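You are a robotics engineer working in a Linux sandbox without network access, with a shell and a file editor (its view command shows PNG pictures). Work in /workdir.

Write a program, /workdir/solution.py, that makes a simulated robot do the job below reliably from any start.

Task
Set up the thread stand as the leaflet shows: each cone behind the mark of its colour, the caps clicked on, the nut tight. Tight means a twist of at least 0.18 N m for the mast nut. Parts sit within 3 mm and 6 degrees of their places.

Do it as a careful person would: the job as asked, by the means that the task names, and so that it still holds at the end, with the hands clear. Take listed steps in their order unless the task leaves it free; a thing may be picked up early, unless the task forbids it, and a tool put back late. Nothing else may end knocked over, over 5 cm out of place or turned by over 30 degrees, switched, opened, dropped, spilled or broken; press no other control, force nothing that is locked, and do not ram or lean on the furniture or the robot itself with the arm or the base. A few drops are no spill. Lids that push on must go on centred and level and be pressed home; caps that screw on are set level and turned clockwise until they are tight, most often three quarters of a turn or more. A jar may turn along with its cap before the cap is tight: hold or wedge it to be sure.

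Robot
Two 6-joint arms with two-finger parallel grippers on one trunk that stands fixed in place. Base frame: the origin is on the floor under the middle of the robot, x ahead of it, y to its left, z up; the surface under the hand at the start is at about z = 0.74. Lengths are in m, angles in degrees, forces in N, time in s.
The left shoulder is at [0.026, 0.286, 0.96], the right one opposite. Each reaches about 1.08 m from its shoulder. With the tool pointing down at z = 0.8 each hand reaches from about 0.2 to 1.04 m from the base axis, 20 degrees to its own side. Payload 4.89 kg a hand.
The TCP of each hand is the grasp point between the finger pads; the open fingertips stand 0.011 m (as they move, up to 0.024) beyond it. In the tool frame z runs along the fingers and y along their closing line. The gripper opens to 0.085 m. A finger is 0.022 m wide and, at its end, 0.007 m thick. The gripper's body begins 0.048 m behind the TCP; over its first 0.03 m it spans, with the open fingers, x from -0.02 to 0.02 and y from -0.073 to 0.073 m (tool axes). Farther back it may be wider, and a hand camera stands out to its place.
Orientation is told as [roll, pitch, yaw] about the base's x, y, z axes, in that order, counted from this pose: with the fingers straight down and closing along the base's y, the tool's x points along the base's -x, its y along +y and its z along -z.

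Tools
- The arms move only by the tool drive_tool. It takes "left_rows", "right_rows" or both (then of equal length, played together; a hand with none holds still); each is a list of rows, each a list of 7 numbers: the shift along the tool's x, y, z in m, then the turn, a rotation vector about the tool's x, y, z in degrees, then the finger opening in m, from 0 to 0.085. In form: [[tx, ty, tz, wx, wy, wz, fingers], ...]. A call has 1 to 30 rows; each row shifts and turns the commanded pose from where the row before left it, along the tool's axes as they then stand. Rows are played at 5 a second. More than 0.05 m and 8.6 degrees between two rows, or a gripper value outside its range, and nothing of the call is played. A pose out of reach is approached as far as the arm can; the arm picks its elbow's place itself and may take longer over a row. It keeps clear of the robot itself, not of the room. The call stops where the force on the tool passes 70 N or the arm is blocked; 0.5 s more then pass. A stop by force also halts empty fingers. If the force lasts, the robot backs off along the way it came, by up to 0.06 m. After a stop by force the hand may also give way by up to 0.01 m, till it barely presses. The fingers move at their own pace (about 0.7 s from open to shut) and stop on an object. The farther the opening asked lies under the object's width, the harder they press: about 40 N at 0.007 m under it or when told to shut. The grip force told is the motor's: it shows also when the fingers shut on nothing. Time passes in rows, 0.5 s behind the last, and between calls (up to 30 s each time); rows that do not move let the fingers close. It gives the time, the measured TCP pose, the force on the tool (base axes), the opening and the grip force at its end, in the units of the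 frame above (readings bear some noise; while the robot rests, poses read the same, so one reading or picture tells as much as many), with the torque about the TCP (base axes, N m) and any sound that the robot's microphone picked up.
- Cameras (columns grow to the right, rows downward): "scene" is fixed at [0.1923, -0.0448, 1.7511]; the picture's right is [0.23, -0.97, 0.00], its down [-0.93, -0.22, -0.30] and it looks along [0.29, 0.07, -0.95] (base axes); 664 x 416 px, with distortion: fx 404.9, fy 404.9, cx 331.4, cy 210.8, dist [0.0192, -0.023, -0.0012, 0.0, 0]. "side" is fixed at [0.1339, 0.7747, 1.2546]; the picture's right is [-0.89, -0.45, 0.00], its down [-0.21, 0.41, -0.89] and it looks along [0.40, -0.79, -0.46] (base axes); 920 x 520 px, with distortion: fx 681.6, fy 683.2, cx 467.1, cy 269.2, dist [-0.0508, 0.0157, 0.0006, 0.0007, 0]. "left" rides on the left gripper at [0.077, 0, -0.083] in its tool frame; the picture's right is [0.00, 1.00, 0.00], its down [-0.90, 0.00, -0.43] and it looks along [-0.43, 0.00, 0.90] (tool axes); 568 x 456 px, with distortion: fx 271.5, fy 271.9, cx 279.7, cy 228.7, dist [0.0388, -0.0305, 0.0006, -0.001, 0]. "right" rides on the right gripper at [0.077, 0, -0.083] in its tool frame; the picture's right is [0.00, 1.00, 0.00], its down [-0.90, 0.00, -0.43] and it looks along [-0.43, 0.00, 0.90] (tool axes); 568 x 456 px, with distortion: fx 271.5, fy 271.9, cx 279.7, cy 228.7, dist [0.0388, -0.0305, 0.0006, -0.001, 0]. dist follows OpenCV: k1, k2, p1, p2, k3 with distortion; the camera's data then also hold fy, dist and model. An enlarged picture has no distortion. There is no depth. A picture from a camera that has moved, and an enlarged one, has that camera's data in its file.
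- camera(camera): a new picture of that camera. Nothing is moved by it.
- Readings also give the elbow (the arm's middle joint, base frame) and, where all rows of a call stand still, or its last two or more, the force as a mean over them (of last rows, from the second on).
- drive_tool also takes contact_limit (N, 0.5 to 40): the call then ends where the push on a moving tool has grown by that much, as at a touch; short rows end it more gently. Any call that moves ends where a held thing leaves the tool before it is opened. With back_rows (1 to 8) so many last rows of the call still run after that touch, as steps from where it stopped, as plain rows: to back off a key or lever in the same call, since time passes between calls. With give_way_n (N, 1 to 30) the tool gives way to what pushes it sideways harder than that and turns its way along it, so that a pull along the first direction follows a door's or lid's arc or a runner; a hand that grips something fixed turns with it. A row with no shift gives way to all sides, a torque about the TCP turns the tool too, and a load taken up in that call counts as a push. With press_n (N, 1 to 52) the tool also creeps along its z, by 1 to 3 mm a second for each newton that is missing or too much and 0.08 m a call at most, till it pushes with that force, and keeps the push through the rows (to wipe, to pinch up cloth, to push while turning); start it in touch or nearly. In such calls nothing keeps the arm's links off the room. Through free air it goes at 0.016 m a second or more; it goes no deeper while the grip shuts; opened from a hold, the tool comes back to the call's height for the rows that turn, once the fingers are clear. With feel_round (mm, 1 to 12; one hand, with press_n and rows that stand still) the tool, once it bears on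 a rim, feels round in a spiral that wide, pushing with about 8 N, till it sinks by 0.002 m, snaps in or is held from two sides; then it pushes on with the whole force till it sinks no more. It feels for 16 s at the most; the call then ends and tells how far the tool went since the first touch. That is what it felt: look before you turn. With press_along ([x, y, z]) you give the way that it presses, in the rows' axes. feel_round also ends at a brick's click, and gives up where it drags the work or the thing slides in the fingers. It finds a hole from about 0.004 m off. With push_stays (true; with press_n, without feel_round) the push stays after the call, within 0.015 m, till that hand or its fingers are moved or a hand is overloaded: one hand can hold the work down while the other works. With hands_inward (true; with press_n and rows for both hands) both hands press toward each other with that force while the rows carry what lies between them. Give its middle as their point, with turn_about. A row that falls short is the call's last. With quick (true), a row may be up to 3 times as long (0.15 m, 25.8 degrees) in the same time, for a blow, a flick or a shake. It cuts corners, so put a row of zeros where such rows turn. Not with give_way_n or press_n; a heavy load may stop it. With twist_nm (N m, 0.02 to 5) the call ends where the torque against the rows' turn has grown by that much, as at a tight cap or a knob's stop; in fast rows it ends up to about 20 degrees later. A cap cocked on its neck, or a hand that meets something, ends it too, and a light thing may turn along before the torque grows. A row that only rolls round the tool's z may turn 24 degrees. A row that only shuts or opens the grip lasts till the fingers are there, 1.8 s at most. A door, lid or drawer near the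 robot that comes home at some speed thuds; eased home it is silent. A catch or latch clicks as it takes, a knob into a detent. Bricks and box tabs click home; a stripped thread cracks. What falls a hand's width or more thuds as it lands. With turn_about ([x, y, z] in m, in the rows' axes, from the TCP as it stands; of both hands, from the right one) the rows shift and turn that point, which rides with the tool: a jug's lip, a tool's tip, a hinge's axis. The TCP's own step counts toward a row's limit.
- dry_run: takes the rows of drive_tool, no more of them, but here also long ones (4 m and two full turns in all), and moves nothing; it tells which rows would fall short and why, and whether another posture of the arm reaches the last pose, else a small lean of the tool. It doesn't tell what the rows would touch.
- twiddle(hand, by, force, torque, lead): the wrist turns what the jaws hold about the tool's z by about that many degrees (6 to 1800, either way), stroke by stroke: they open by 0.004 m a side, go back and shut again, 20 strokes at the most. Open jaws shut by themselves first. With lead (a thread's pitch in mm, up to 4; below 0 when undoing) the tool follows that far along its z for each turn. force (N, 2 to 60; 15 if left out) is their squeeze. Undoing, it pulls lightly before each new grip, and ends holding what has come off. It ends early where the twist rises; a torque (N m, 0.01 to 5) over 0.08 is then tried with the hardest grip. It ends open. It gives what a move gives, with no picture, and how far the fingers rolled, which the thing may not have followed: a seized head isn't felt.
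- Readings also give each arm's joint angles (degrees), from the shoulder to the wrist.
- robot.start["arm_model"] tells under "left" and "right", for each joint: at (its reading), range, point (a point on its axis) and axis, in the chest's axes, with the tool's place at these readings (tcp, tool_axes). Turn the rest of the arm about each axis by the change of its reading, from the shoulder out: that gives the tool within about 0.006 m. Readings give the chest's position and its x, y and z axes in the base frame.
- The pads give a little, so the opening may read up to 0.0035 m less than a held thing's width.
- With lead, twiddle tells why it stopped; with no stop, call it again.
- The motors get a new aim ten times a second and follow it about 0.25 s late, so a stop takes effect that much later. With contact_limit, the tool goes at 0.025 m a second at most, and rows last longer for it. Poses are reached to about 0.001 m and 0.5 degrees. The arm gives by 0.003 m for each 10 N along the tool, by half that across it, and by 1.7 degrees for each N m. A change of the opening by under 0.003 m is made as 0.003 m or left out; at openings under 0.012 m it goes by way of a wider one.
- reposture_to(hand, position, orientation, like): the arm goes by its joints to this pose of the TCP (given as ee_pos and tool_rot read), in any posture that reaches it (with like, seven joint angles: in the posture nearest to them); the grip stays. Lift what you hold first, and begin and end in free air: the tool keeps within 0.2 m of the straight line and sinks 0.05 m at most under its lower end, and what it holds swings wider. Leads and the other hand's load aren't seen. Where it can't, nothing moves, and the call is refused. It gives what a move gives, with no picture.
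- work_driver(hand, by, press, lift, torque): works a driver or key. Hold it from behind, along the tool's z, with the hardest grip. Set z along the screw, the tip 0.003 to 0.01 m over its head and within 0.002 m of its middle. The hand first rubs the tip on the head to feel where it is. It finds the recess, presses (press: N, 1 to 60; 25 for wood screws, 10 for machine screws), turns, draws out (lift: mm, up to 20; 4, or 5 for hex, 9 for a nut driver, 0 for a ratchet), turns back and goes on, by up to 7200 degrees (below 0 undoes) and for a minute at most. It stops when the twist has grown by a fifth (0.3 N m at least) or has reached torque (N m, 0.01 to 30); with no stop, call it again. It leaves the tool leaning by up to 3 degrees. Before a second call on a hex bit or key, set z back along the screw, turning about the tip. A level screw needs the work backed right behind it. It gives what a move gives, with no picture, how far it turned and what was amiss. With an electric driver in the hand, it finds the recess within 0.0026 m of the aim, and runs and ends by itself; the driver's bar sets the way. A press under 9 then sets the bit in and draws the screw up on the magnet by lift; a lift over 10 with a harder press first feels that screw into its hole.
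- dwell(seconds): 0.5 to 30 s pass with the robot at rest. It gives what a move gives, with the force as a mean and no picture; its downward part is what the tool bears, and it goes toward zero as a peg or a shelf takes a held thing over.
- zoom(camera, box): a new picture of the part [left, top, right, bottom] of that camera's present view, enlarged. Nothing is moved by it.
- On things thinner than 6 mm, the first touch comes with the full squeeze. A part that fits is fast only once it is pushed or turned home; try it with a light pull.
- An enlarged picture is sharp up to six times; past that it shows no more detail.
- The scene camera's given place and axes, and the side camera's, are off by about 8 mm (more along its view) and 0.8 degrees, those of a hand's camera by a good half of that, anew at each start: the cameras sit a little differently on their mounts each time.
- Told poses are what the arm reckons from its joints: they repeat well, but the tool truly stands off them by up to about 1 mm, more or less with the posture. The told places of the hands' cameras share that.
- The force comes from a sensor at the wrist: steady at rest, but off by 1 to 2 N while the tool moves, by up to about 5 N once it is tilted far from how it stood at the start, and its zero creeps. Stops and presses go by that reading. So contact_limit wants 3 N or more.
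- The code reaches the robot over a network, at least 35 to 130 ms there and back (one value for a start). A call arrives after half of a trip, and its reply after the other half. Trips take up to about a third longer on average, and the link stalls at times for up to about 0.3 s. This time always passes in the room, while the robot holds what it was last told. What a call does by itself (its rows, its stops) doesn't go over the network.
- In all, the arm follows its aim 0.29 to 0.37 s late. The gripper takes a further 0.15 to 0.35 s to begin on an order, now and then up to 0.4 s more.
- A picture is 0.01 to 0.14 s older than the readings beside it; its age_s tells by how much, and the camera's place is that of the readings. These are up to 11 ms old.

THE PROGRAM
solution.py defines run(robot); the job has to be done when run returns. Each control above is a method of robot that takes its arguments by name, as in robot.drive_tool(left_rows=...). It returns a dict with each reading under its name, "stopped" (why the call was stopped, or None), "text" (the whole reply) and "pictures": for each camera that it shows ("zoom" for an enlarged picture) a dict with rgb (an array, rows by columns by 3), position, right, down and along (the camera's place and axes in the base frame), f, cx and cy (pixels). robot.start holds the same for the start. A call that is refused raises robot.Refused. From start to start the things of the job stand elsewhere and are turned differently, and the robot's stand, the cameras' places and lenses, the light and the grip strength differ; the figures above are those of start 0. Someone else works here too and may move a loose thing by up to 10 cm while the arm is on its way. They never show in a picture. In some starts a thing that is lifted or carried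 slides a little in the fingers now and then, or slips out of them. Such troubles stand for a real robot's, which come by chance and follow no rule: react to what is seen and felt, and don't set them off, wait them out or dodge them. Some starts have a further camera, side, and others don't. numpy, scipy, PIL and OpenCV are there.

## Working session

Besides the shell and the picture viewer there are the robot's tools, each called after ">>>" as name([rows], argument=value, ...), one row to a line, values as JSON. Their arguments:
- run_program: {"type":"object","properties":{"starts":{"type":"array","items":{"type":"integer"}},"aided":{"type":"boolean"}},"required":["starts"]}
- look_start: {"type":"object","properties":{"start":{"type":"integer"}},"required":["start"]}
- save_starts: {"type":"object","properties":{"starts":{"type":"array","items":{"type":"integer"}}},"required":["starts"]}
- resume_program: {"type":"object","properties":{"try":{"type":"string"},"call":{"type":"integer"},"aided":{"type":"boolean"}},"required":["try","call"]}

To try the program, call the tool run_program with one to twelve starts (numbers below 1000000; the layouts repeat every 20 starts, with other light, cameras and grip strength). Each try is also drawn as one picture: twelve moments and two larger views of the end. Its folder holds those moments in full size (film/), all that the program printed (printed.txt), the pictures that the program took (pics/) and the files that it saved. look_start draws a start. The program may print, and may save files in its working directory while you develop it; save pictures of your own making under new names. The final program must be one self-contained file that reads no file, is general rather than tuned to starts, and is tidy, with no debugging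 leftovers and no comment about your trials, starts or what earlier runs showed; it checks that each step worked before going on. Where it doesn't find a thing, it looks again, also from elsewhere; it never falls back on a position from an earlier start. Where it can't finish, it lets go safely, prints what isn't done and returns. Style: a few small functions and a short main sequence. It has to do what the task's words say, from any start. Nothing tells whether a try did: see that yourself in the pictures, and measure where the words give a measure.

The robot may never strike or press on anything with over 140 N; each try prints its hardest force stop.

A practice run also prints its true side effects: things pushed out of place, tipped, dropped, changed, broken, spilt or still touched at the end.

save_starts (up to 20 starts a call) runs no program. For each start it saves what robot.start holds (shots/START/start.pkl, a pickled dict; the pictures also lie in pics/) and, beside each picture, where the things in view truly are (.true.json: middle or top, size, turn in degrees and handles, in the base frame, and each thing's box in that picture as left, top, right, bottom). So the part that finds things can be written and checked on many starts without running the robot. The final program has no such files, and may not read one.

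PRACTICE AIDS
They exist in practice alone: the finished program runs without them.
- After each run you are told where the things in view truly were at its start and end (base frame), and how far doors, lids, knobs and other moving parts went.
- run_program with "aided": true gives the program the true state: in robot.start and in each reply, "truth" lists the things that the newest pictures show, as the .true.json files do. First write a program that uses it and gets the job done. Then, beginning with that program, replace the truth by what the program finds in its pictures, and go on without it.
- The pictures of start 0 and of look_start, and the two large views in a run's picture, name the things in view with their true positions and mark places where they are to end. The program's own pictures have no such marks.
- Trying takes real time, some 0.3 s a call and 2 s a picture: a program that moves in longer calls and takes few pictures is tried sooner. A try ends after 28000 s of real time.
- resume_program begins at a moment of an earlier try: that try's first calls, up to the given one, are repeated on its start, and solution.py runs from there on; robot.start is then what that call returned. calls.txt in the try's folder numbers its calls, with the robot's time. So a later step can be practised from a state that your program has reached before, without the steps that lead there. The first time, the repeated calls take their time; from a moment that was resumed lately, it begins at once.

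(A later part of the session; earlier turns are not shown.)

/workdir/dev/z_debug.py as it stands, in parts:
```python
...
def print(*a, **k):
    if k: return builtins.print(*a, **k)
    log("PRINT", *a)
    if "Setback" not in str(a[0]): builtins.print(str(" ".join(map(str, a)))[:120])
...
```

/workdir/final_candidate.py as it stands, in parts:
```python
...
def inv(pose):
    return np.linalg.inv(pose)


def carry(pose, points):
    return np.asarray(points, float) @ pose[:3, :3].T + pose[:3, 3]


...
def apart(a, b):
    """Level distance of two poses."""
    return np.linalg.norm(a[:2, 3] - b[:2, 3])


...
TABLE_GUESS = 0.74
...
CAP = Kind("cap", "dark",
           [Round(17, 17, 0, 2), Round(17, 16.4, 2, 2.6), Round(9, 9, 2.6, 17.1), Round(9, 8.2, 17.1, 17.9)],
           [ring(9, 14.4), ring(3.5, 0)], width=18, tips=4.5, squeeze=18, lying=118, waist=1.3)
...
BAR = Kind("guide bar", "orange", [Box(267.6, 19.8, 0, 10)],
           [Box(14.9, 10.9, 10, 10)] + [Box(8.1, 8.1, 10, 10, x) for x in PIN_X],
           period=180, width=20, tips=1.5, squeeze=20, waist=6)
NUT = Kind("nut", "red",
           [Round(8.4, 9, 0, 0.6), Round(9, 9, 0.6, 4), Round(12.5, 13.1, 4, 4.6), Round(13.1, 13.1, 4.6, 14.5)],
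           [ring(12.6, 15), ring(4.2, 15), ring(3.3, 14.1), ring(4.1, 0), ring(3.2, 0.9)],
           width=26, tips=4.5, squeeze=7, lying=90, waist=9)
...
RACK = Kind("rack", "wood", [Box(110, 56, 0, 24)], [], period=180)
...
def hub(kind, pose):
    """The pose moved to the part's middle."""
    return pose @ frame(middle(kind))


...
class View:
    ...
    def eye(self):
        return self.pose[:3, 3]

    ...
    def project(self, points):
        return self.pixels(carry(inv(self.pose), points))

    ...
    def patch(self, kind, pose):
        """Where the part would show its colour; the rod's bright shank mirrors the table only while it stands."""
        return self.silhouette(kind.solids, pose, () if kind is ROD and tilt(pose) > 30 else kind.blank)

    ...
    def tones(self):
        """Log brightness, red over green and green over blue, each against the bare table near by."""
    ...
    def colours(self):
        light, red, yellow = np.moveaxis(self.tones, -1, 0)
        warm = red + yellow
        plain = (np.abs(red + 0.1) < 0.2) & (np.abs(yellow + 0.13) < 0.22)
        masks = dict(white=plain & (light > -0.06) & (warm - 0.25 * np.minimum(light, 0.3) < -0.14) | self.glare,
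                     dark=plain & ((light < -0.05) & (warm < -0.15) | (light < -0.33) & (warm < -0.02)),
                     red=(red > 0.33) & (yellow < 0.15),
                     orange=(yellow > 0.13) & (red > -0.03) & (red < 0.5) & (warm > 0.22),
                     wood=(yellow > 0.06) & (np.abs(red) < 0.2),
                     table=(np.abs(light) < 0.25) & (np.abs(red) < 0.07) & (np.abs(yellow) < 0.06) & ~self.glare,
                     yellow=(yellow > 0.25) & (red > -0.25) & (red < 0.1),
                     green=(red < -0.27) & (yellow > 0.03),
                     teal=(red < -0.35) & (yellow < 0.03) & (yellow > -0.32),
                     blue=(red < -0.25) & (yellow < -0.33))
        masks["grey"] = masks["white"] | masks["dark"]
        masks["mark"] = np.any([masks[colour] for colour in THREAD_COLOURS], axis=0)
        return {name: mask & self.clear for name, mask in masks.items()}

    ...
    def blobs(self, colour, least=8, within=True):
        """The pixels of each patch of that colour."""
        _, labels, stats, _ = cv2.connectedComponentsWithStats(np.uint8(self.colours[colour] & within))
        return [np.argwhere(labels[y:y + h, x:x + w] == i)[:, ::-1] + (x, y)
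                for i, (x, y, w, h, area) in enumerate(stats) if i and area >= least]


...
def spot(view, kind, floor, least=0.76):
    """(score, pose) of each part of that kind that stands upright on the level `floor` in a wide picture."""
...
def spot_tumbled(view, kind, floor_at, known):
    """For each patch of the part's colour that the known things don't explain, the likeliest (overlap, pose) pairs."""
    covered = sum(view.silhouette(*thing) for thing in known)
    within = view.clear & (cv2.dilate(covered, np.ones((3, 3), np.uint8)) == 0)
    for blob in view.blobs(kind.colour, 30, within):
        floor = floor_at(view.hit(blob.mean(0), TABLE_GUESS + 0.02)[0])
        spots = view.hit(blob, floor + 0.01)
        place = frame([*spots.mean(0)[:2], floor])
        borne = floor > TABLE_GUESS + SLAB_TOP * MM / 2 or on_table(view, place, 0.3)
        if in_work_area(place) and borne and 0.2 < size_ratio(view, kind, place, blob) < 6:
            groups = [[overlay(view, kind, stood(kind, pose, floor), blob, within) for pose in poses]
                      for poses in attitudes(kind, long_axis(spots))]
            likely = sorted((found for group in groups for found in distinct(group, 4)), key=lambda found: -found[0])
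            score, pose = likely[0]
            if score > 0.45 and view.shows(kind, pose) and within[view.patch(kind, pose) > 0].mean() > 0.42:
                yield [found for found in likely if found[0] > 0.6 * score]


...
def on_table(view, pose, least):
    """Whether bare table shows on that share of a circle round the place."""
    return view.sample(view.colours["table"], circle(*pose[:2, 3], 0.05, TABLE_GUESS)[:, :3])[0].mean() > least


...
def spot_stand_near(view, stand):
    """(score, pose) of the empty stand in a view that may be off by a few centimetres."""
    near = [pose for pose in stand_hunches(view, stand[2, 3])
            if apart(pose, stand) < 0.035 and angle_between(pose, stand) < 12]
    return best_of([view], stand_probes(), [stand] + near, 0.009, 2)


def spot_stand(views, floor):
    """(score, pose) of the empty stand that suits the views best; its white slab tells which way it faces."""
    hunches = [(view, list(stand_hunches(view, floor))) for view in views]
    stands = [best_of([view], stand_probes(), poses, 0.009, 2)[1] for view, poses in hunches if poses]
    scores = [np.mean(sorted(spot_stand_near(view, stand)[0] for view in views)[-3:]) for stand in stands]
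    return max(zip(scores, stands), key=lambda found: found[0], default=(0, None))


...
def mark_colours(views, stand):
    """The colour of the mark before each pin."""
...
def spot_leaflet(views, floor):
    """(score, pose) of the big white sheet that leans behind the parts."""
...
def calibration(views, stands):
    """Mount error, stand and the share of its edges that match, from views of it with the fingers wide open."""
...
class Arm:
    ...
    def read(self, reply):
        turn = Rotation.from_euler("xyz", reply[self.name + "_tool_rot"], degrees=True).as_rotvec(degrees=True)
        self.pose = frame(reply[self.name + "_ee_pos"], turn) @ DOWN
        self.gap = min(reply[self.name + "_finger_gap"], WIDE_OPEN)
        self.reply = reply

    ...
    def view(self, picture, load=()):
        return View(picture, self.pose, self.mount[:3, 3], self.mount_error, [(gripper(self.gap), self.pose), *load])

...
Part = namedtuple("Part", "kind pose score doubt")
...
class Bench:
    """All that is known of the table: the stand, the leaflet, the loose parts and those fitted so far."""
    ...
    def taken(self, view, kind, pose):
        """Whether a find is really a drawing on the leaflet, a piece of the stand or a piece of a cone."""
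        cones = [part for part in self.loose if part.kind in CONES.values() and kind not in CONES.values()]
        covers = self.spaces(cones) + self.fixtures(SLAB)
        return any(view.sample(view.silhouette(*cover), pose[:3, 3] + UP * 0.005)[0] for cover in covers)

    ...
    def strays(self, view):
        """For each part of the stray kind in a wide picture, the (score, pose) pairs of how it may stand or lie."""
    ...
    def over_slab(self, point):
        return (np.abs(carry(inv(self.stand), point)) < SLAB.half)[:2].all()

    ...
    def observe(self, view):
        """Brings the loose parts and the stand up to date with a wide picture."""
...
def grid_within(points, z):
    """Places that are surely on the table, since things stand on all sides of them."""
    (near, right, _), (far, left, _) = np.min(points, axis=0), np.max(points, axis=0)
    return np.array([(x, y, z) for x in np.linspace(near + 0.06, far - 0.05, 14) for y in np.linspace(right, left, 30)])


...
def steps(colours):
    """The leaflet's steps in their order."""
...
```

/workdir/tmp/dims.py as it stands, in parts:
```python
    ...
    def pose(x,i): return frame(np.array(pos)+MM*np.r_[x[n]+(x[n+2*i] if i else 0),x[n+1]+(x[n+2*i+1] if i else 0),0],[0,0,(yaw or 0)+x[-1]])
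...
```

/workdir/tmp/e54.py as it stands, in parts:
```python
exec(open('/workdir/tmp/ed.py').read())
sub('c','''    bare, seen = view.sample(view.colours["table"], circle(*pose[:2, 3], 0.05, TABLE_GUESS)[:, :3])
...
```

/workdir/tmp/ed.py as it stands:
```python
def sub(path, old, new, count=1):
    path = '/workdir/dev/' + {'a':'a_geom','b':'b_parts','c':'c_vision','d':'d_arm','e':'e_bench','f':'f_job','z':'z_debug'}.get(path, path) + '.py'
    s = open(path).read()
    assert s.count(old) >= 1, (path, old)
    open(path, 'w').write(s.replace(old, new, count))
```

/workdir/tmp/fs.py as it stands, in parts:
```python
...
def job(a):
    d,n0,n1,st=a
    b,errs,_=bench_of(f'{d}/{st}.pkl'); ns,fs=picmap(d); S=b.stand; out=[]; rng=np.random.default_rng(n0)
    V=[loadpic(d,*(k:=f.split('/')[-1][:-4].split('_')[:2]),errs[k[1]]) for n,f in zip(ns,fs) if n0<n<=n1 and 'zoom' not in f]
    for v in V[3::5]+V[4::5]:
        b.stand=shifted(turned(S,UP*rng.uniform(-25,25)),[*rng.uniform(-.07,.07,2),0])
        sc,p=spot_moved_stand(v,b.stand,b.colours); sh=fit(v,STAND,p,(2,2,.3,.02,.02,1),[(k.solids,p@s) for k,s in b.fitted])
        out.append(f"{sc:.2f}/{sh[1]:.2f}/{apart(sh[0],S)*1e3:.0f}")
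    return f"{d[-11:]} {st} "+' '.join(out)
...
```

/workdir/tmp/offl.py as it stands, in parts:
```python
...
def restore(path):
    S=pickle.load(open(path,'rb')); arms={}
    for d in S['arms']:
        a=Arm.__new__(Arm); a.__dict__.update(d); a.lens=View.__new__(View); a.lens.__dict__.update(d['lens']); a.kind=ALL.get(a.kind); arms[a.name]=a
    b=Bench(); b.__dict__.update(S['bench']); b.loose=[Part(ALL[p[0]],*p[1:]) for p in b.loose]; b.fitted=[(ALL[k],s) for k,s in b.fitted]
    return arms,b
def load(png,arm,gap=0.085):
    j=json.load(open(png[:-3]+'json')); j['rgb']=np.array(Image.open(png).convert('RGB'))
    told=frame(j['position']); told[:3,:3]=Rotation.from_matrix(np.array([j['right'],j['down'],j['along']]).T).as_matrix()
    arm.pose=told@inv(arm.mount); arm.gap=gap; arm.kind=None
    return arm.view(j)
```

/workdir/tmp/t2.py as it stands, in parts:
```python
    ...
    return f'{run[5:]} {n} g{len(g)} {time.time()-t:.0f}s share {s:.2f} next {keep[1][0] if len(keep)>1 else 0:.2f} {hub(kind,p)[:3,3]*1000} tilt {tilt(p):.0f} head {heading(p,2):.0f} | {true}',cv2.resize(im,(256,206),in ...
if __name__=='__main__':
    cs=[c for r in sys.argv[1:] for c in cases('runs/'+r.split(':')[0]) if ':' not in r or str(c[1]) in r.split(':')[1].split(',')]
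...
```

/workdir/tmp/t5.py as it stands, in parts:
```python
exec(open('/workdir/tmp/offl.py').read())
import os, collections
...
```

View /workdir/runs/052_start212/film.png

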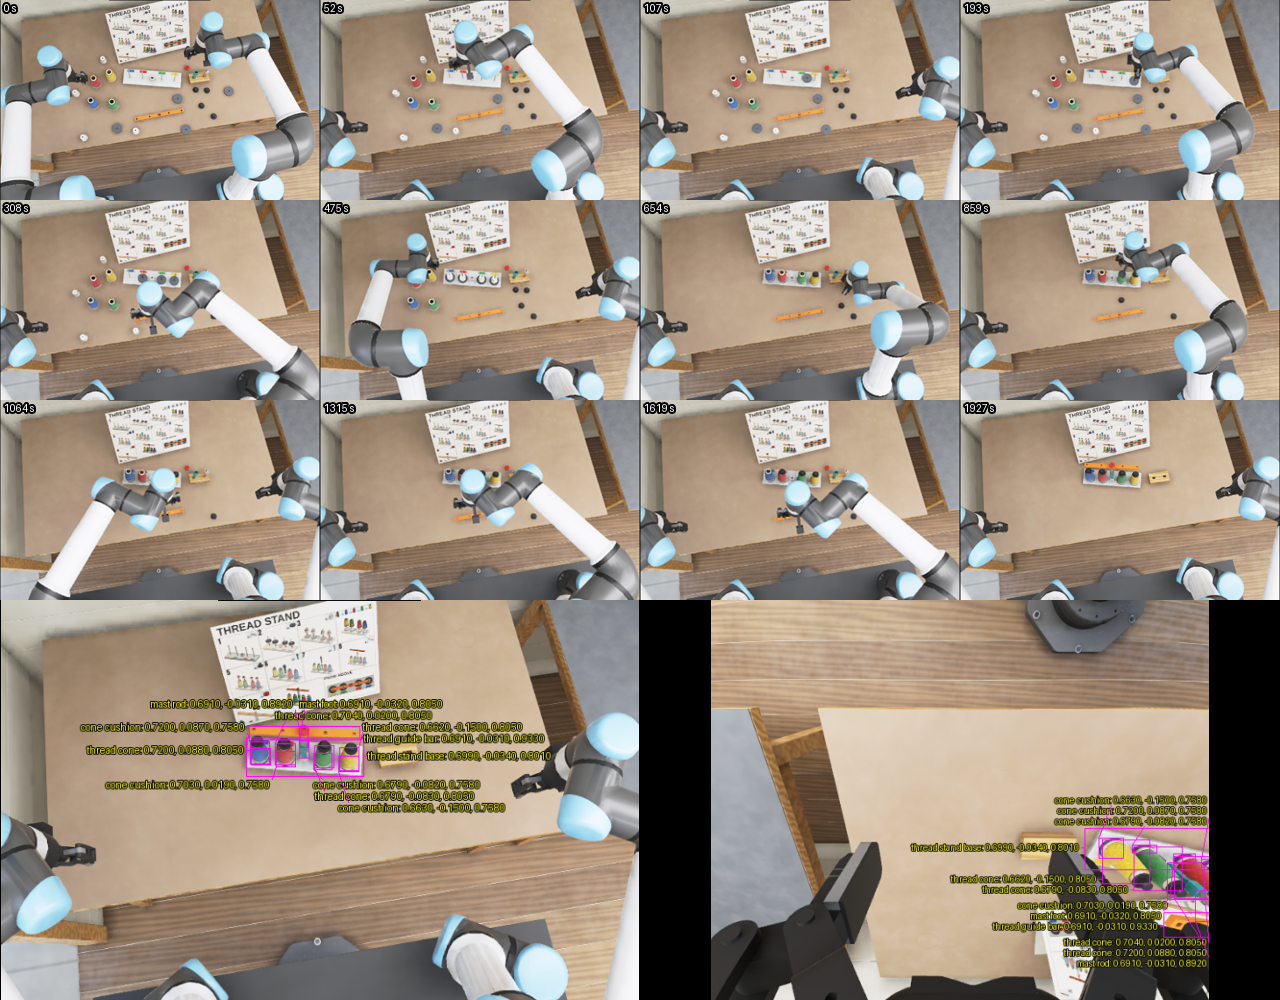

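```bash
cd /workdir; python3 - <<'EOF'
from PIL import Image, ImageDraw
import glob,json,os,numpy as np, cv2
ds=sorted(glob.glob('runs/052_*'))
W=Image.new('RGB',(4*360,2*440+230))
for i,d in enumerate(ds):
    f=sorted(glob.glob(d+'/film/*.png'))[-1]
    im=Image.open(f).convert('RGB'); a=np.array(im).astype(int)
    m=(a[...,0]>190)&(a[...,0]-a[...,2]>110)&(a[...,1]>95)&(a[...,1]<175)&(a[...,0]-a[...,1]>55)
    n,l,s,c=cv2.connectedComponentsWithStats(cv2.dilate(np.uint8(m),np.ones((15,15),np.uint8)))
    k=1+np.argmax(s[1:,4]); x,y=c[k]
    W.paste(im.crop((int(x-90),int(y-50),int(x+90),int(y+70))).resize((360,240),Image.LANCZOS),(i%4*360,i//4*440))
    z=sorted(glob.glob(d+'/pics/*_zoom.png'))[-1]
    W.paste(Image.open(z).resize((249,200)),(i%4*360+55,i//4*440+240))
    ImageDraw.Draw(W).text((i%4*360+4,i//4*440+4),d[-3:],fill=(0,0,0))
# 219: wide pictures just before the first cone goes on
d=ds[-1]; ps=sorted(glob.glob(d+'/pics/*.png')); nm=[os.path.basename(p) for p in ps]
trip=[i for i,p in enumerate(nm[:-2]) if 'zoom' not in p and 'zoom' in nm[i+1] and 'zoom' in nm[i+2] and int(nm[i+2][:3])-int(p[:3])==2]
print([nm[i] for i in trip])
for j,t in enumerate(trip[6:11]):
    W.paste(Image.open(ps[t]).resize((286,230)),(j*288,880))
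W.save('tmp/m.png')
EOF
```

```text
['101_right.png', '123_right.png', '147_left.png', '169_left.png', '190_left.png', '210_left.png', '232_left.png', '253_left.png', '274_left.png', '294_left.png', '314_left.png', '337_right.png', '359_right.png', '381_right.png', '436_right.png', '458_right.png', '480_right.png', '501_right.png', '523_right.png']
```

View /workdir/tmp/m.png

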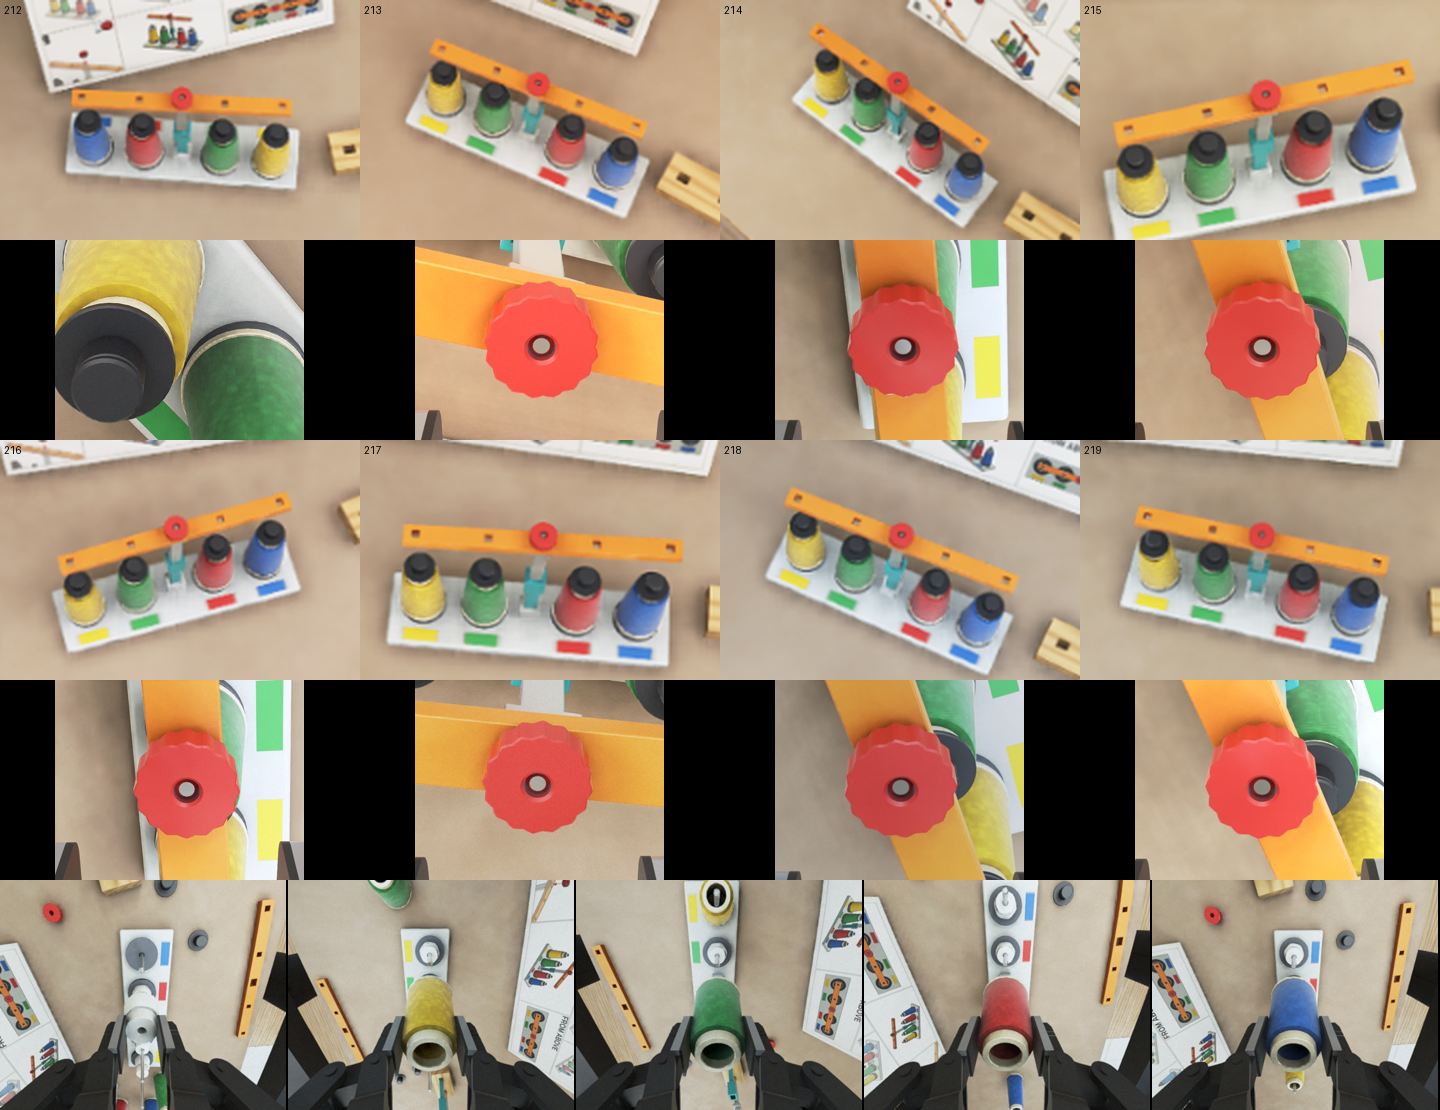

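```bash
cd /workdir; python3 - <<'EOF'
import glob,os
from PIL import Image, ImageDraw
d='runs/052_start212'
ps=sorted(glob.glob(d+'/pics/*.png'),key=lambda p:int(os.path.basename(p).split('_')[0])); nm=[os.path.basename(p) for p in ps]
t={int(l.split()[0]):float(l.split()[1]) for l in open(d+'/calls.txt') if l[0].isdigit()}
z=[(p,n) for p,n in zip(ps,nm) if 'zoom' in n and 620<t[int(n.split('_')[0])]<1640]
print(len(z))
W=Image.new('RGB',(9*160,-(-len(z)//9)*128))
for i,(p,n) in enumerate(z):
    W.paste(Image.open(p).resize((160,128)),(i%9*160,i//9*128)); ImageDraw.Draw(W).text((i%9*160+2,i//9*128+2),n.split('_')[0],fill=(255,0,255))
W.save('tmp/m.png')
EOF
cat tmp/offl.py | head -70
```

```text
import sys, json, pickle, glob
src=''.join(open(f'/workdir/dev/{n}.py').read() for n in 'a_geom b_parts c_vision d_arm e_bench f_job'.split())
exec(src)
from PIL import Image
np.set_printoptions(precision=2, suppress=True, linewidth=200)
ALL={k.name:k for k in [*LOOSE_KINDS,FOOT,ROD,STAND]}
def restore(path):
    S=pickle.load(open(path,'rb')); arms={}
    for d in S['arms']:
        a=Arm.__new__(Arm); a.__dict__.update(d); a.lens=View.__new__(View); a.lens.__dict__.update(d['lens']); a.kind=ALL.get(a.kind); arms[a.name]=a
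    b=Bench(); b.__dict__.update(S['bench']); b.loose=[Part(ALL[p[0]],*p[1:]) for p in b.loose]; b.fitted=[(ALL[k],s) for k,s in b.fitted]
    return arms,b
def load(png,arm,gap=0.085):
    j=json.load(open(png[:-3]+'json')); j['rgb']=np.array(Image.open(png).convert('RGB'))
    told=frame(j['position']); told[:3,:3]=Rotation.from_matrix(np.array([j['right'],j['down'],j['along']]).T).as_matrix()
    arm.pose=told@inv(arm.mount); arm.gap=gap; arm.kind=None
    return arm.view(j)Traceback (most recent call last):
  File "<stdin>", line 6, in <module>
KeyError: 1352
```

View /workdir/tmp/m.png

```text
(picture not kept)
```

```bash
cd /workdir; python3 - <<'EOF'
import glob,os
from PIL import Image, ImageDraw
d='runs/052_start212'
ps=sorted(glob.glob(d+'/pics/*.png'),key=lambda p:int(os.path.basename(p).split('_')[0])); nm=[os.path.basename(p) for p in ps]
z=[(p,n) for p,n in zip(ps,nm) if 'zoom' in n and 420<int(n.split('_')[0])<1250]
print(len(z), nm[-1])
W=Image.new('RGB',(9*160,-(-len(z)//9)*128))
for i,(p,n) in enumerate(z):
    W.paste(Image.open(p).resize((160,128)),(i%9*160,i//9*128)); ImageDraw.Draw(W).text((i%9*160+2,i//9*128+2),n.split('_')[0],fill=(255,0,255))
W.save('tmp/m2.png')
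EOF
```

```text
58 1352_zoom.png
```

View /workdir/tmp/m2.png

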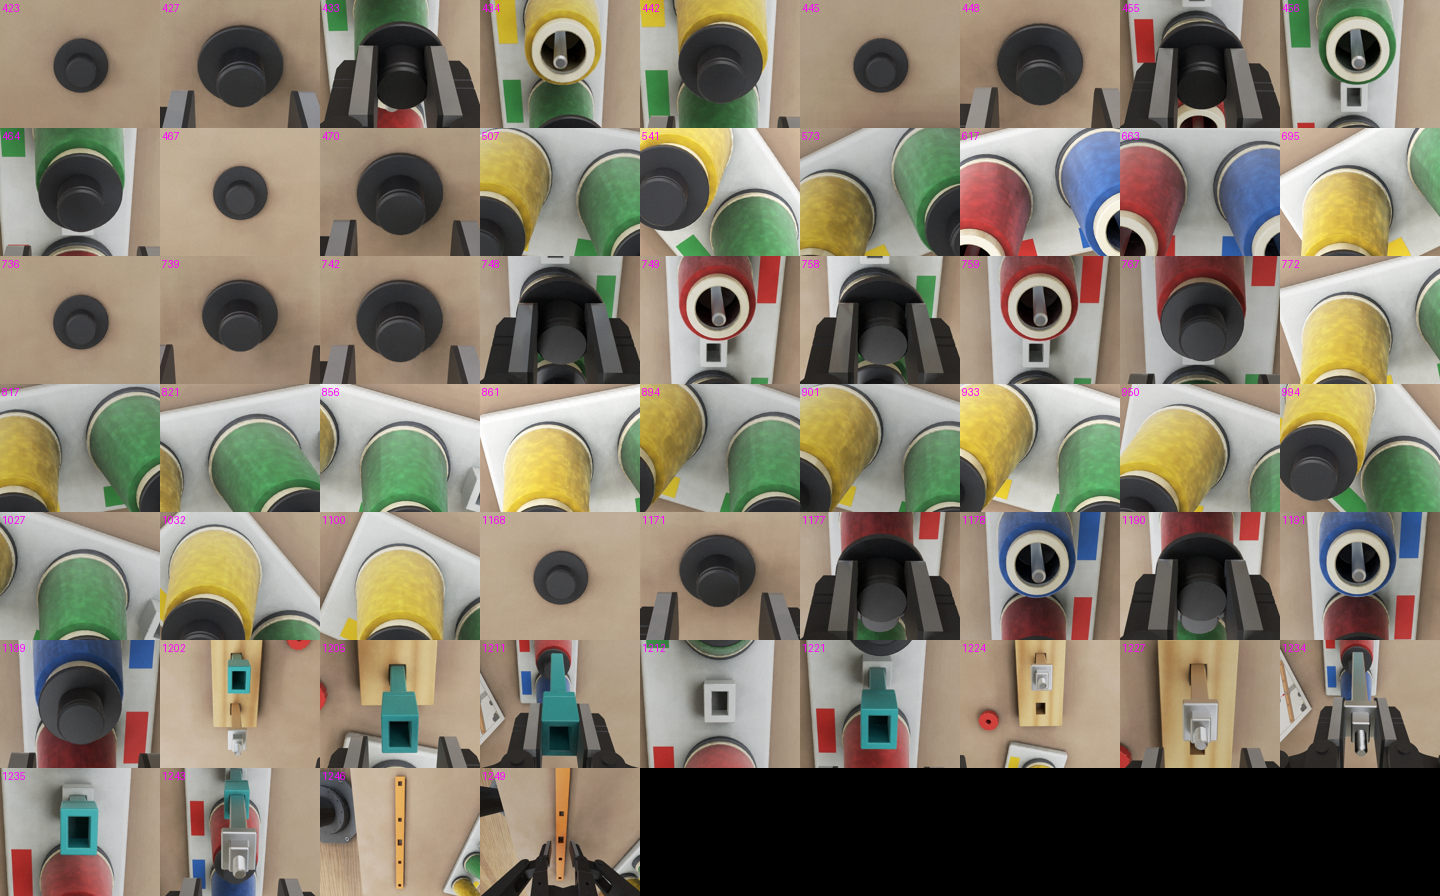

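```bash
cd /workdir; cat > tmp/cap1.py <<'EOF'
exec(open('/workdir/tmp/offl.py').read())
import os
def pics(d): return sorted(glob.glob(d+'/pics/*.png'),key=lambda p:int(os.path.basename(p).split('_')[0]))
def rebuild(d):
    arms,_=restore('/workdir/runs/050_start131/state00.pkl'); b=Bench()
    ps=[p for p in pics(d) if int(os.path.basename(p).split('_')[0])>0 and 'zoom' not in p][:20]
    ov=[];hs=[]
    for k,name in enumerate(('left','right')):
        a=arms[name]; a.mount_error=np.eye(4)
        assert all(name in os.path.basename(p) for p in ps[10*k:10*k+10])
        views=[load(p,a) for p in ps[10*k:10*k+5]]; close=[load(p,a) for p in ps[10*k+5:10*k+10]]
        st=spot_stand(views,TABLE_GUESS)[1]
        a.mount_error,b.stand,sh=calibration(close,[spot_stand_near(v,st)[1] for v in close])
        for v in views: v.pose=v.told@a.mount_error
        ov+=views; hs.append(b.stand[2,3])
    b.table=np.mean(hs); b.colours=mark_colours(close,b.stand); b.leaflet=spot_leaflet(ov,b.table)[1]
    for v in ov: b.observe(v)
    b.places=grid_within([b.stand[:3,3]]+[p.pose[:3,3] for p in b.loose if any(on_table(v,p.pose,.65) for v in ov)],b.table)
    return arms,b,ov
def tone(v,pose):
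    m=(v.patch(CAP,pose)>0)&v.colours['dark']
    return np.median(v.tones[...,0][m]) if m.any() else 0
def job(d):
    try: arms,b,ov=rebuild(d)
    except AssertionError: return d,'skip'
    real=[tone(v,p) for v in ov for s,p in spot(v,CAP,b.table) if not b.taken(v,CAP,p)]
    pickle.dump((dict(b.__dict__,loose=[(p.kind.name,*p[1:]) for p in b.loose]),{n:a.mount_error for n,a in arms.items()}),open('/workdir/tmp/rb_'+os.path.basename(d)+'.pkl','wb'))
    return d,len(real),np.round(np.percentile(real,[0,50,90,100]),2)
if __name__=='__main__':
    from multiprocessing import Pool
    with Pool(os.cpu_count()) as P:
        for r in P.imap(job,sorted(glob.glob('/workdir/runs/05[12]_*'))): print(*r,flush=True)
EOF
nproc; time OMP_NUM_THREADS=1 OPENBLAS_NUM_THREADS=1 python3 tmp/cap1.py
```

```text
2
/workdir/runs/051_start200 24 [-1.04 -0.83 -0.6  -0.54]
/workdir/runs/051_start201 18 [-0.92 -0.74 -0.57 -0.55]
/workdir/runs/051_start202 12 [-0.81 -0.72 -0.63 -0.61]
/workdir/runs/051_start203 12 [-0.84 -0.72 -0.58 -0.52]
/workdir/runs/051_start204 19 [-0.93 -0.75 -0.56 -0.53]
/workdir/runs/051_start205 18 [-0.9  -0.67 -0.54 -0.51]
/workdir/runs/051_start206 12 [-0.84 -0.69 -0.53 -0.48]
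/workdir/runs/051_start207 17 [-0.99 -0.82 -0.53 -0.48]
/workdir/runs/051_start208 19 [-0.96 -0.72 -0.56 -0.5 ]
/workdir/runs/051_start209 13 [-0.91 -0.76 -0.61 -0.54]
/workdir/runs/051_start210 15 [-0.84 -0.73 -0.53 -0.47]
/workdir/runs/051_start211 18 [-0.97 -0.68 -0.59 -0.57]
/workdir/runs/052_start212 21 [-1.03 -0.77 -0.61 -0.52]
/workdir/runs/052_start213 25 [-1.1  -0.91 -0.6  -0.5 ]
/workdir/runs/052_start214 18 [-0.97 -0.69 -0.62 -0.6 ]
/workdir/runs/052_start215 21 [-1.01 -0.87 -0.62 -0.52]
/workdir/runs/052_start216 15 [-0.99 -0.68 -0.52 -0.46]
/workdir/runs/052_start217 11 [-0.84 -0.74 -0.53 -0.48]
/workdir/runs/052_start218 23 [-0.98 -0.78 -0.61 -0.54]
/workdir/runs/052_start219 12 [-0.8  -0.65 -0.54 -0.53]
real	3m4.679s
user	5m52.249s
sys	0m9.962s
```

```bash
cd /workdir; cat > tmp/cap2.py <<'EOF'
exec(open('/workdir/tmp/cap1.py').read().split("if __name__")[0])
def state(d):
    arms,_=restore('/workdir/runs/050_start131/state00.pkl'); S,err=pickle.load(open('/workdir/tmp/rb_'+os.path.basename(d)+'.pkl','rb'))
    b=Bench(); b.__dict__.update(S); b.loose=[Part(ALL[p[0]],*p[1:]) for p in b.loose]
    for n in arms: arms[n].mount_error=err[n]
    return arms,b
if __name__=='__main__':
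    d='/workdir/runs/052_start212'; arms,b=state(d)
    b.fitted=[(s.kind,s.seat) for s in steps(b.colours)[:14]]; b.loose=[p for p in b.loose if p.kind in (RACK,BAR,NUT)]; b.stray=CAP
    for p in pics(d):
        n=int(os.path.basename(p).split('_')[0])
        if 470<n<700 and 'zoom' not in p:
            v=load(p,arms['left' if 'left' in p else 'right'])
            out=[]
            for l in b.strays(v):
                s,pose=l[0]; out.append(f"[{np.round(carry(inv(b.stand),pose[:3,3])*1000)[:2]} s{s:.2f} t{tone(v,pose):.2f} slab{int(b.over_slab(pose[:3,3]))}]")
            print(n,*out)
EOF
time python3 tmp/cap2.py 2>&1 | cut -c1-260 | head -80
```

```text
481 [[-53. 128.] s0.83 t-1.00 slab0]
483 [[-63. 122.] s0.86 t-0.79 slab0]
485
487 [[-58. 121.] s0.91 t-0.64 slab0]
489 [[-350.  189.] s0.84 t-0.73 slab0] [[-62. 129.] s0.92 t-0.87 slab0]
493 [[-352.  190.] s0.91 t-0.74 slab0] [[-76. 123.] s0.92 t-0.95 slab0]
495 [[-59. 119.] s0.91 t-0.88 slab0]
497
499 [[-60. 121.] s0.94 t-0.66 slab0] [[-88.  -2.] s0.82 t-0.15 slab1]
501 [[-350.  190.] s0.85 t-0.71 slab0] [[-61. 120.] s0.90 t-0.87 slab0] [[-90.   5.] s0.94 t-0.16 slab1]
506 [[-59. 120.] s0.98 t-0.56 slab0]
513 [[-58. 131.] s0.82 t-0.99 slab0]
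515 [[-63. 122.] s0.87 t-0.74 slab0]
517
519 [[-58. 119.] s0.91 t-0.54 slab0]
521 [[-337.  193.] s0.85 t-0.67 slab0] [[-61. 127.] s0.90 t-0.91 slab0] [[-78.  13.] s0.85 t-0.17 slab1]
527 [[-351.  190.] s0.90 t-0.69 slab0] [[-62. 119.] s0.89 t-0.93 slab0]
529 [[-59. 119.] s0.90 t-0.90 slab0]
531
533 [[-60. 121.] s0.91 t-0.60 slab0]
535 [[-337.  194.] s0.84 t-0.69 slab0] [[-62. 120.] s0.91 t-0.89 slab0] [[-90.   6.] s0.91 t-0.19 slab1]
540 [[-59. 120.] s0.94 t-0.56 slab0]
547 [[-58. 132.] s0.80 t-1.06 slab0]
550 [[-64. 122.] s0.83 t-0.88 slab0]
552
554 [[-339.  193.] s0.78 t-0.61 slab0] [[-57. 123.] s0.92 t-0.70 slab0]
556 [[-351.  189.] s0.83 t-0.82 slab0] [[-62. 120.] s0.86 t-0.94 slab0]
560 [[-349.  192.] s0.92 t-0.82 slab0]
562 [[-345.  185.] s0.92 t-0.47 slab0] [[-59. 119.] s0.91 t-0.89 slab0]
564
566 [[-341.  188.] s0.80 t-0.61 slab0] [[-59. 125.] s0.92 t-0.76 slab0]
568 [[-351.  190.] s0.85 t-0.81 slab0] [[-62. 121.] s0.89 t-0.88 slab0] [[-90.   3.] s0.95 t-0.18 slab1]
572 [[-59. 120.] s0.97 t-0.47 slab0]
590 [[-64. 121.] s0.83 t-1.00 slab0]
592
594
596 [[-57. 123.] s0.91 t-0.62 slab0]
598 [[-351.  190.] s0.85 t-0.77 slab0] [[-59. 129.] s0.88 t-0.93 slab0]
602 [[-349.  192.] s0.92 t-0.73 slab0]
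604 [[-60. 119.] s0.92 t-0.82 slab0]
606
608 [[-56. 123.] s0.92 t-0.67 slab0]
610 [[-351.  190.] s0.84 t-0.77 slab0] [[-62. 120.] s0.91 t-0.89 slab0]
616 [[-60. 121.] s0.88 t-0.52 slab0]
637 [[-64. 122.] s0.82 t-1.00 slab0]
639
641
643 [[-56. 120.] s0.92 t-0.55 slab0]
645 [[-351.  190.] s0.82 t-0.68 slab0] [[-62. 120.] s0.94 t-0.90 slab0]
649 [[-349.  191.] s0.91 t-0.64 slab0] [[-62. 119.] s0.90 t-0.95 slab0]
651 [[-60. 119.] s0.90 t-0.82 slab0]
653
656 [[-56. 122.] s0.93 t-0.60 slab0]
658 [[-351.  190.] s0.83 t-0.69 slab0] [[-61. 120.] s0.93 t-0.89 slab0] [[-86.  -1.] s0.91 t-0.15 slab1]
662 [[-60. 121.] s0.93 t-0.51 slab0]
669 [[-64. 121.] s0.84 t-1.02 slab0]
671 [[-63. 122.] s0.84 t-0.85 slab0]
673
675 [[-349.  190.] s0.79 t-0.52 slab0] [[-61. 120.] s0.92 t-0.71 slab0]
677 [[-350.  189.] s0.85 t-0.79 slab0] [[-62. 120.] s0.91 t-0.93 slab0]
681 [[-352.  192.] s0.91 t-0.81 slab0]
684 [[-348.  184.] s0.92 t-0.49 slab0] [[-60. 119.] s0.91 t-0.94 slab0]
686
688 [[-336.  190.] s0.82 t-0.54 slab0] [[-60. 124.] s0.92 t-0.77 slab0]
690 [[-339.  197.] s0.85 t-0.78 slab0] [[-61. 120.] s0.91 t-0.89 slab0]
694 [[-59. 119.] s0.95 t-0.44 slab0]
real	0m48.439s
user	0m48.269s
sys	0m0.283s
```

```bash
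cd /workdir; cat > tmp/e.py <<'EOF'
exec(open('/workdir/tmp/ed.py').read())
sub('c', '''        masks["grey"] = masks["white"] | masks["dark"]
''', '''        masks["grey"], masks["black"] = masks["white"] | masks["dark"], masks["dark"] & (light < -0.3)
''')
sub('c', '''    for blob in view.blobs(kind.colour, 30, within):
''', '''    colour = "black" if kind is CAP else kind.colour  # shade on the slab is dark too
    for blob in view.blobs(colour, 30, within):
''')
EOF
python3 tmp/e.py; python3 tmp/cap2.py 2>&1 | cut -c1-200 > tmp/o.txt; echo "on slab: $(grep -c slab1 tmp/o.txt)"; head -24 tmp/o.txt; grep -l "DROP cap" runs/*/log.txt
```

```text
on slab: 0
481 [[-53. 128.] s0.83 t-1.00 slab0]
483 [[-63. 122.] s0.86 t-0.79 slab0]
485
487 [[-58. 121.] s0.91 t-0.64 slab0]
489 [[-350.  189.] s0.84 t-0.73 slab0] [[-62. 129.] s0.92 t-0.87 slab0]
493 [[-352.  190.] s0.91 t-0.74 slab0] [[-76. 123.] s0.92 t-0.95 slab0]
495 [[-59. 119.] s0.91 t-0.88 slab0]
497
499 [[-60. 121.] s0.94 t-0.66 slab0]
501 [[-350.  190.] s0.85 t-0.71 slab0] [[-61. 120.] s0.90 t-0.87 slab0]
506 [[-59. 120.] s0.98 t-0.56 slab0]
513 [[-58. 131.] s0.82 t-0.99 slab0]
515 [[-63. 122.] s0.87 t-0.74 slab0]
517
519 [[-58. 119.] s0.91 t-0.54 slab0]
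521 [[-337.  193.] s0.85 t-0.67 slab0] [[-61. 127.] s0.90 t-0.91 slab0]
527 [[-351.  190.] s0.90 t-0.69 slab0] [[-62. 119.] s0.89 t-0.93 slab0]
529 [[-59. 119.] s0.90 t-0.90 slab0]
531
533 [[-60. 121.] s0.91 t-0.60 slab0]
535 [[-337.  194.] s0.84 t-0.69 slab0] [[-62. 120.] s0.91 t-0.89 slab0]
540 [[-59. 120.] s0.94 t-0.56 slab0]
547 [[-58. 132.] s0.80 t-1.06 slab0]
550 [[-64. 122.] s0.83 t-0.88 slab0]
runs/024_start26/log.txt
runs/025_start0/log.txt
runs/025_start33/log.txt
runs/025_start37/log.txt
runs/030_start41/log.txt
runs/030_start43/log.txt
runs/030_start45/log.txt
runs/030_start50/log.txt
runs/030_start54/log.txt
runs/030_start56/log.txt
runs/042_start102/log.txt
runs/042_start145/log.txt
runs/043_start102/log.txt
runs/043_start145/log.txt
runs/044_start145/log.txt
runs/044_start159/log.txt
runs/049_start108/log.txt
```

```bash
cd /workdir; cat > tmp/cap3.py <<'EOF'
exec(open('/workdir/tmp/cap1.py').read().split("if __name__")[0])
import re
def job(d):
    out=[]
    sts=sorted(glob.glob(d+'/state1[2-5]_1.pkl'))
    for st in sts[:3]:
        try: arms,b=restore(st)
        except Exception as e: return d,[repr(e)[:60]]
        n0=pickle.load(open(st,'rb'))['n']; b.stray=CAP
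        if not hasattr(b,'leaflet') or any(a.kind for a in arms.values()): continue
        ps=[p for p in pics(d) if 'zoom' not in p and int(os.path.basename(p).split('_')[0])>n0][:11]
        res=[]
        for p in ps:
            v=load(p,arms['left' if 'left' in os.path.basename(p) else 'right'])
            new=[l[0] for l in b.strays(v)]
            v.colours['black']=v.colours['dark']; old=[l[0] for l in b.strays(v)]
            for s,pose in old:
                m=[x for x,q in new if apart(hub(CAP,q),hub(CAP,pose))<0.012]
                if not m: res.append(f"lost{np.round(carry(inv(b.stand),pose[:3,3])*1000)[:2]} s{s:.2f} t{tone(v,pose):.2f}")
                else: res.append(round(m[0]-s,2))
            for s,pose in new:
                if not [x for x,q in old if apart(hub(CAP,q),hub(CAP,pose))<0.012]: res.append(f"new{np.round(carry(inv(b.stand),pose[:3,3])*1000)[:2]} s{s:.2f}")
        nums=[r for r in res if not isinstance(r,str)]
        out.append(f"{os.path.basename(st)} same {len(nums)} worst {min(nums,default=0):.2f} "+' '.join(r for r in res if isinstance(r,str)))
    return d,out
if __name__=='__main__':
    from multiprocessing import Pool
    ds=[f'/workdir/runs/{n}' for n in '030_start41 030_start43 030_start45 030_start50 030_start54 030_start56 042_start102 042_start145 043_start102 044_start159 049_start108'.split()]
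    with Pool(2) as P:
        for d,o in P.imap(job,ds):
            for l in o: print(d[-12:],l[:330],flush=True)
EOF
time OMP_NUM_THREADS=1 OPENBLAS_NUM_THREADS=1 python3 tmp/cap3.py 2>&1 | tail -40
```

```text
/030_start41 state12_1.pkl same 26 worst 0.00 
/030_start43 state12_1.pkl same 18 worst -0.15 new[ 275. -131.] s0.69 new[ 275. -131.] s0.68
/030_start45 state12_1.pkl same 22 worst 0.00 
/030_start50 state12_1.pkl same 19 worst 0.00 
/030_start54 state12_1.pkl same 25 worst -0.10 
/030_start56 state12_1.pkl same 18 worst -0.12 
042_start102 state12_1.pkl same 16 worst -0.02 
042_start102 state13_1.pkl same 13 worst -0.09 
042_start102 state14_1.pkl same 19 worst -0.09 
042_start145 state13_1.pkl same 17 worst -0.32 
042_start145 state14_1.pkl same 18 worst -0.32 
043_start102 state13_1.pkl same 16 worst -0.08 lost[-64.  31.] s0.63 t-0.33
043_start102 state14_1.pkl same 11 worst -0.05 
044_start159 state13_1.pkl same 14 worst -0.31 lost[  9. -27.] s0.90 t-0.36 lost[-65.  35.] s0.56 t-0.35 new[  2. -24.] s0.73 lost[-57.  38.] s0.45 t-0.31 lost[-127.   39.] s0.63 t-0.25
044_start159 state14_1.pkl same 8 worst -0.02 lost[88.  7.] s0.86 t-0.18 lost[-73.  29.] s0.56 t-0.32 lost[-90. -28.] s0.87 t-0.97 new[-82. -31.] s0.86
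049_start108 state15_1.pkl same 11 worst -0.01 lost[-17. -10.] s0.77 t-0.23
real	2m46.883s
user	5m9.491s
sys	0m0.460s
```

```bash
cd /workdir; cat > tmp/cap4.py <<'EOF'
exec(open('/workdir/tmp/cap1.py').read().split("if __name__")[0])
def job(a):
    d,st=a; arms,b=restore(f'{d}/{st}'); n0=pickle.load(open(f'{d}/{st}','rb'))['n']; b.stray=CAP; tiles=[]
    for p in [p for p in pics(d) if 'zoom' not in p and int(os.path.basename(p).split('_')[0])>n0][:11]:
        v=load(p,arms['left' if 'left' in os.path.basename(p) else 'right'])
        black=v.colours['black'].copy(); new=[l[0] for l in b.strays(v)]
        v.colours['black']=v.colours['dark']; old=[l[0] for l in b.strays(v)]
        for tag,A,B in (('o',old,new),('n',new,old)):
            for s,pose in A:
                m=[x for x,q in B if apart(hub(CAP,q),hub(CAP,pose))<0.012]
                if not m or tag=='o' and m[0]<s-0.14:
                    u,w=np.int32(v.project(hub(CAP,pose)[:3,3])); P=lambda im: cv2.resize(np.pad(im,((30,30),(30,30),(0,0)))[w:w+60,u:u+60],(150,150),interpolation=cv2.INTER_NEAREST)
                    mk=np.uint8(np.dstack([black,v.colours['dark'],v.patch(CAP,pose)>0])*255)
                    t=np.vstack([P(v.rgb),P(mk)]).copy(); cv2.putText(t,f"{d[-3:]}{tag}{s:.2f} {m[0] if m else 0:.2f} t{tone(v,pose):.2f}",(1,162),0,.36,(255,255,255)); tiles.append(t)
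    return tiles
if __name__=='__main__':
    from multiprocessing import Pool
    R='/workdir/runs/'
    with Pool(2) as P: T=sum(P.map(job,[(R+'030_start43','state12_1.pkl'),(R+'042_start145','state13_1.pkl'),(R+'044_start159','state13_1.pkl'),(R+'044_start159','state14_1.pkl'),(R+'049_start108','state15_1.pkl')]),[])
    T+= [np.zeros_like(T[0])]*(-len(T)%9)
    Image.fromarray(np.vstack([np.hstack(T[i:i+9]) for i in range(0,len(T),9)])).save('/workdir/tmp/m2.png'); print(len(T))
EOF
OMP_NUM_THREADS=1 OPENBLAS_NUM_THREADS=1 python3 tmp/cap4.py
```

```text
18
```

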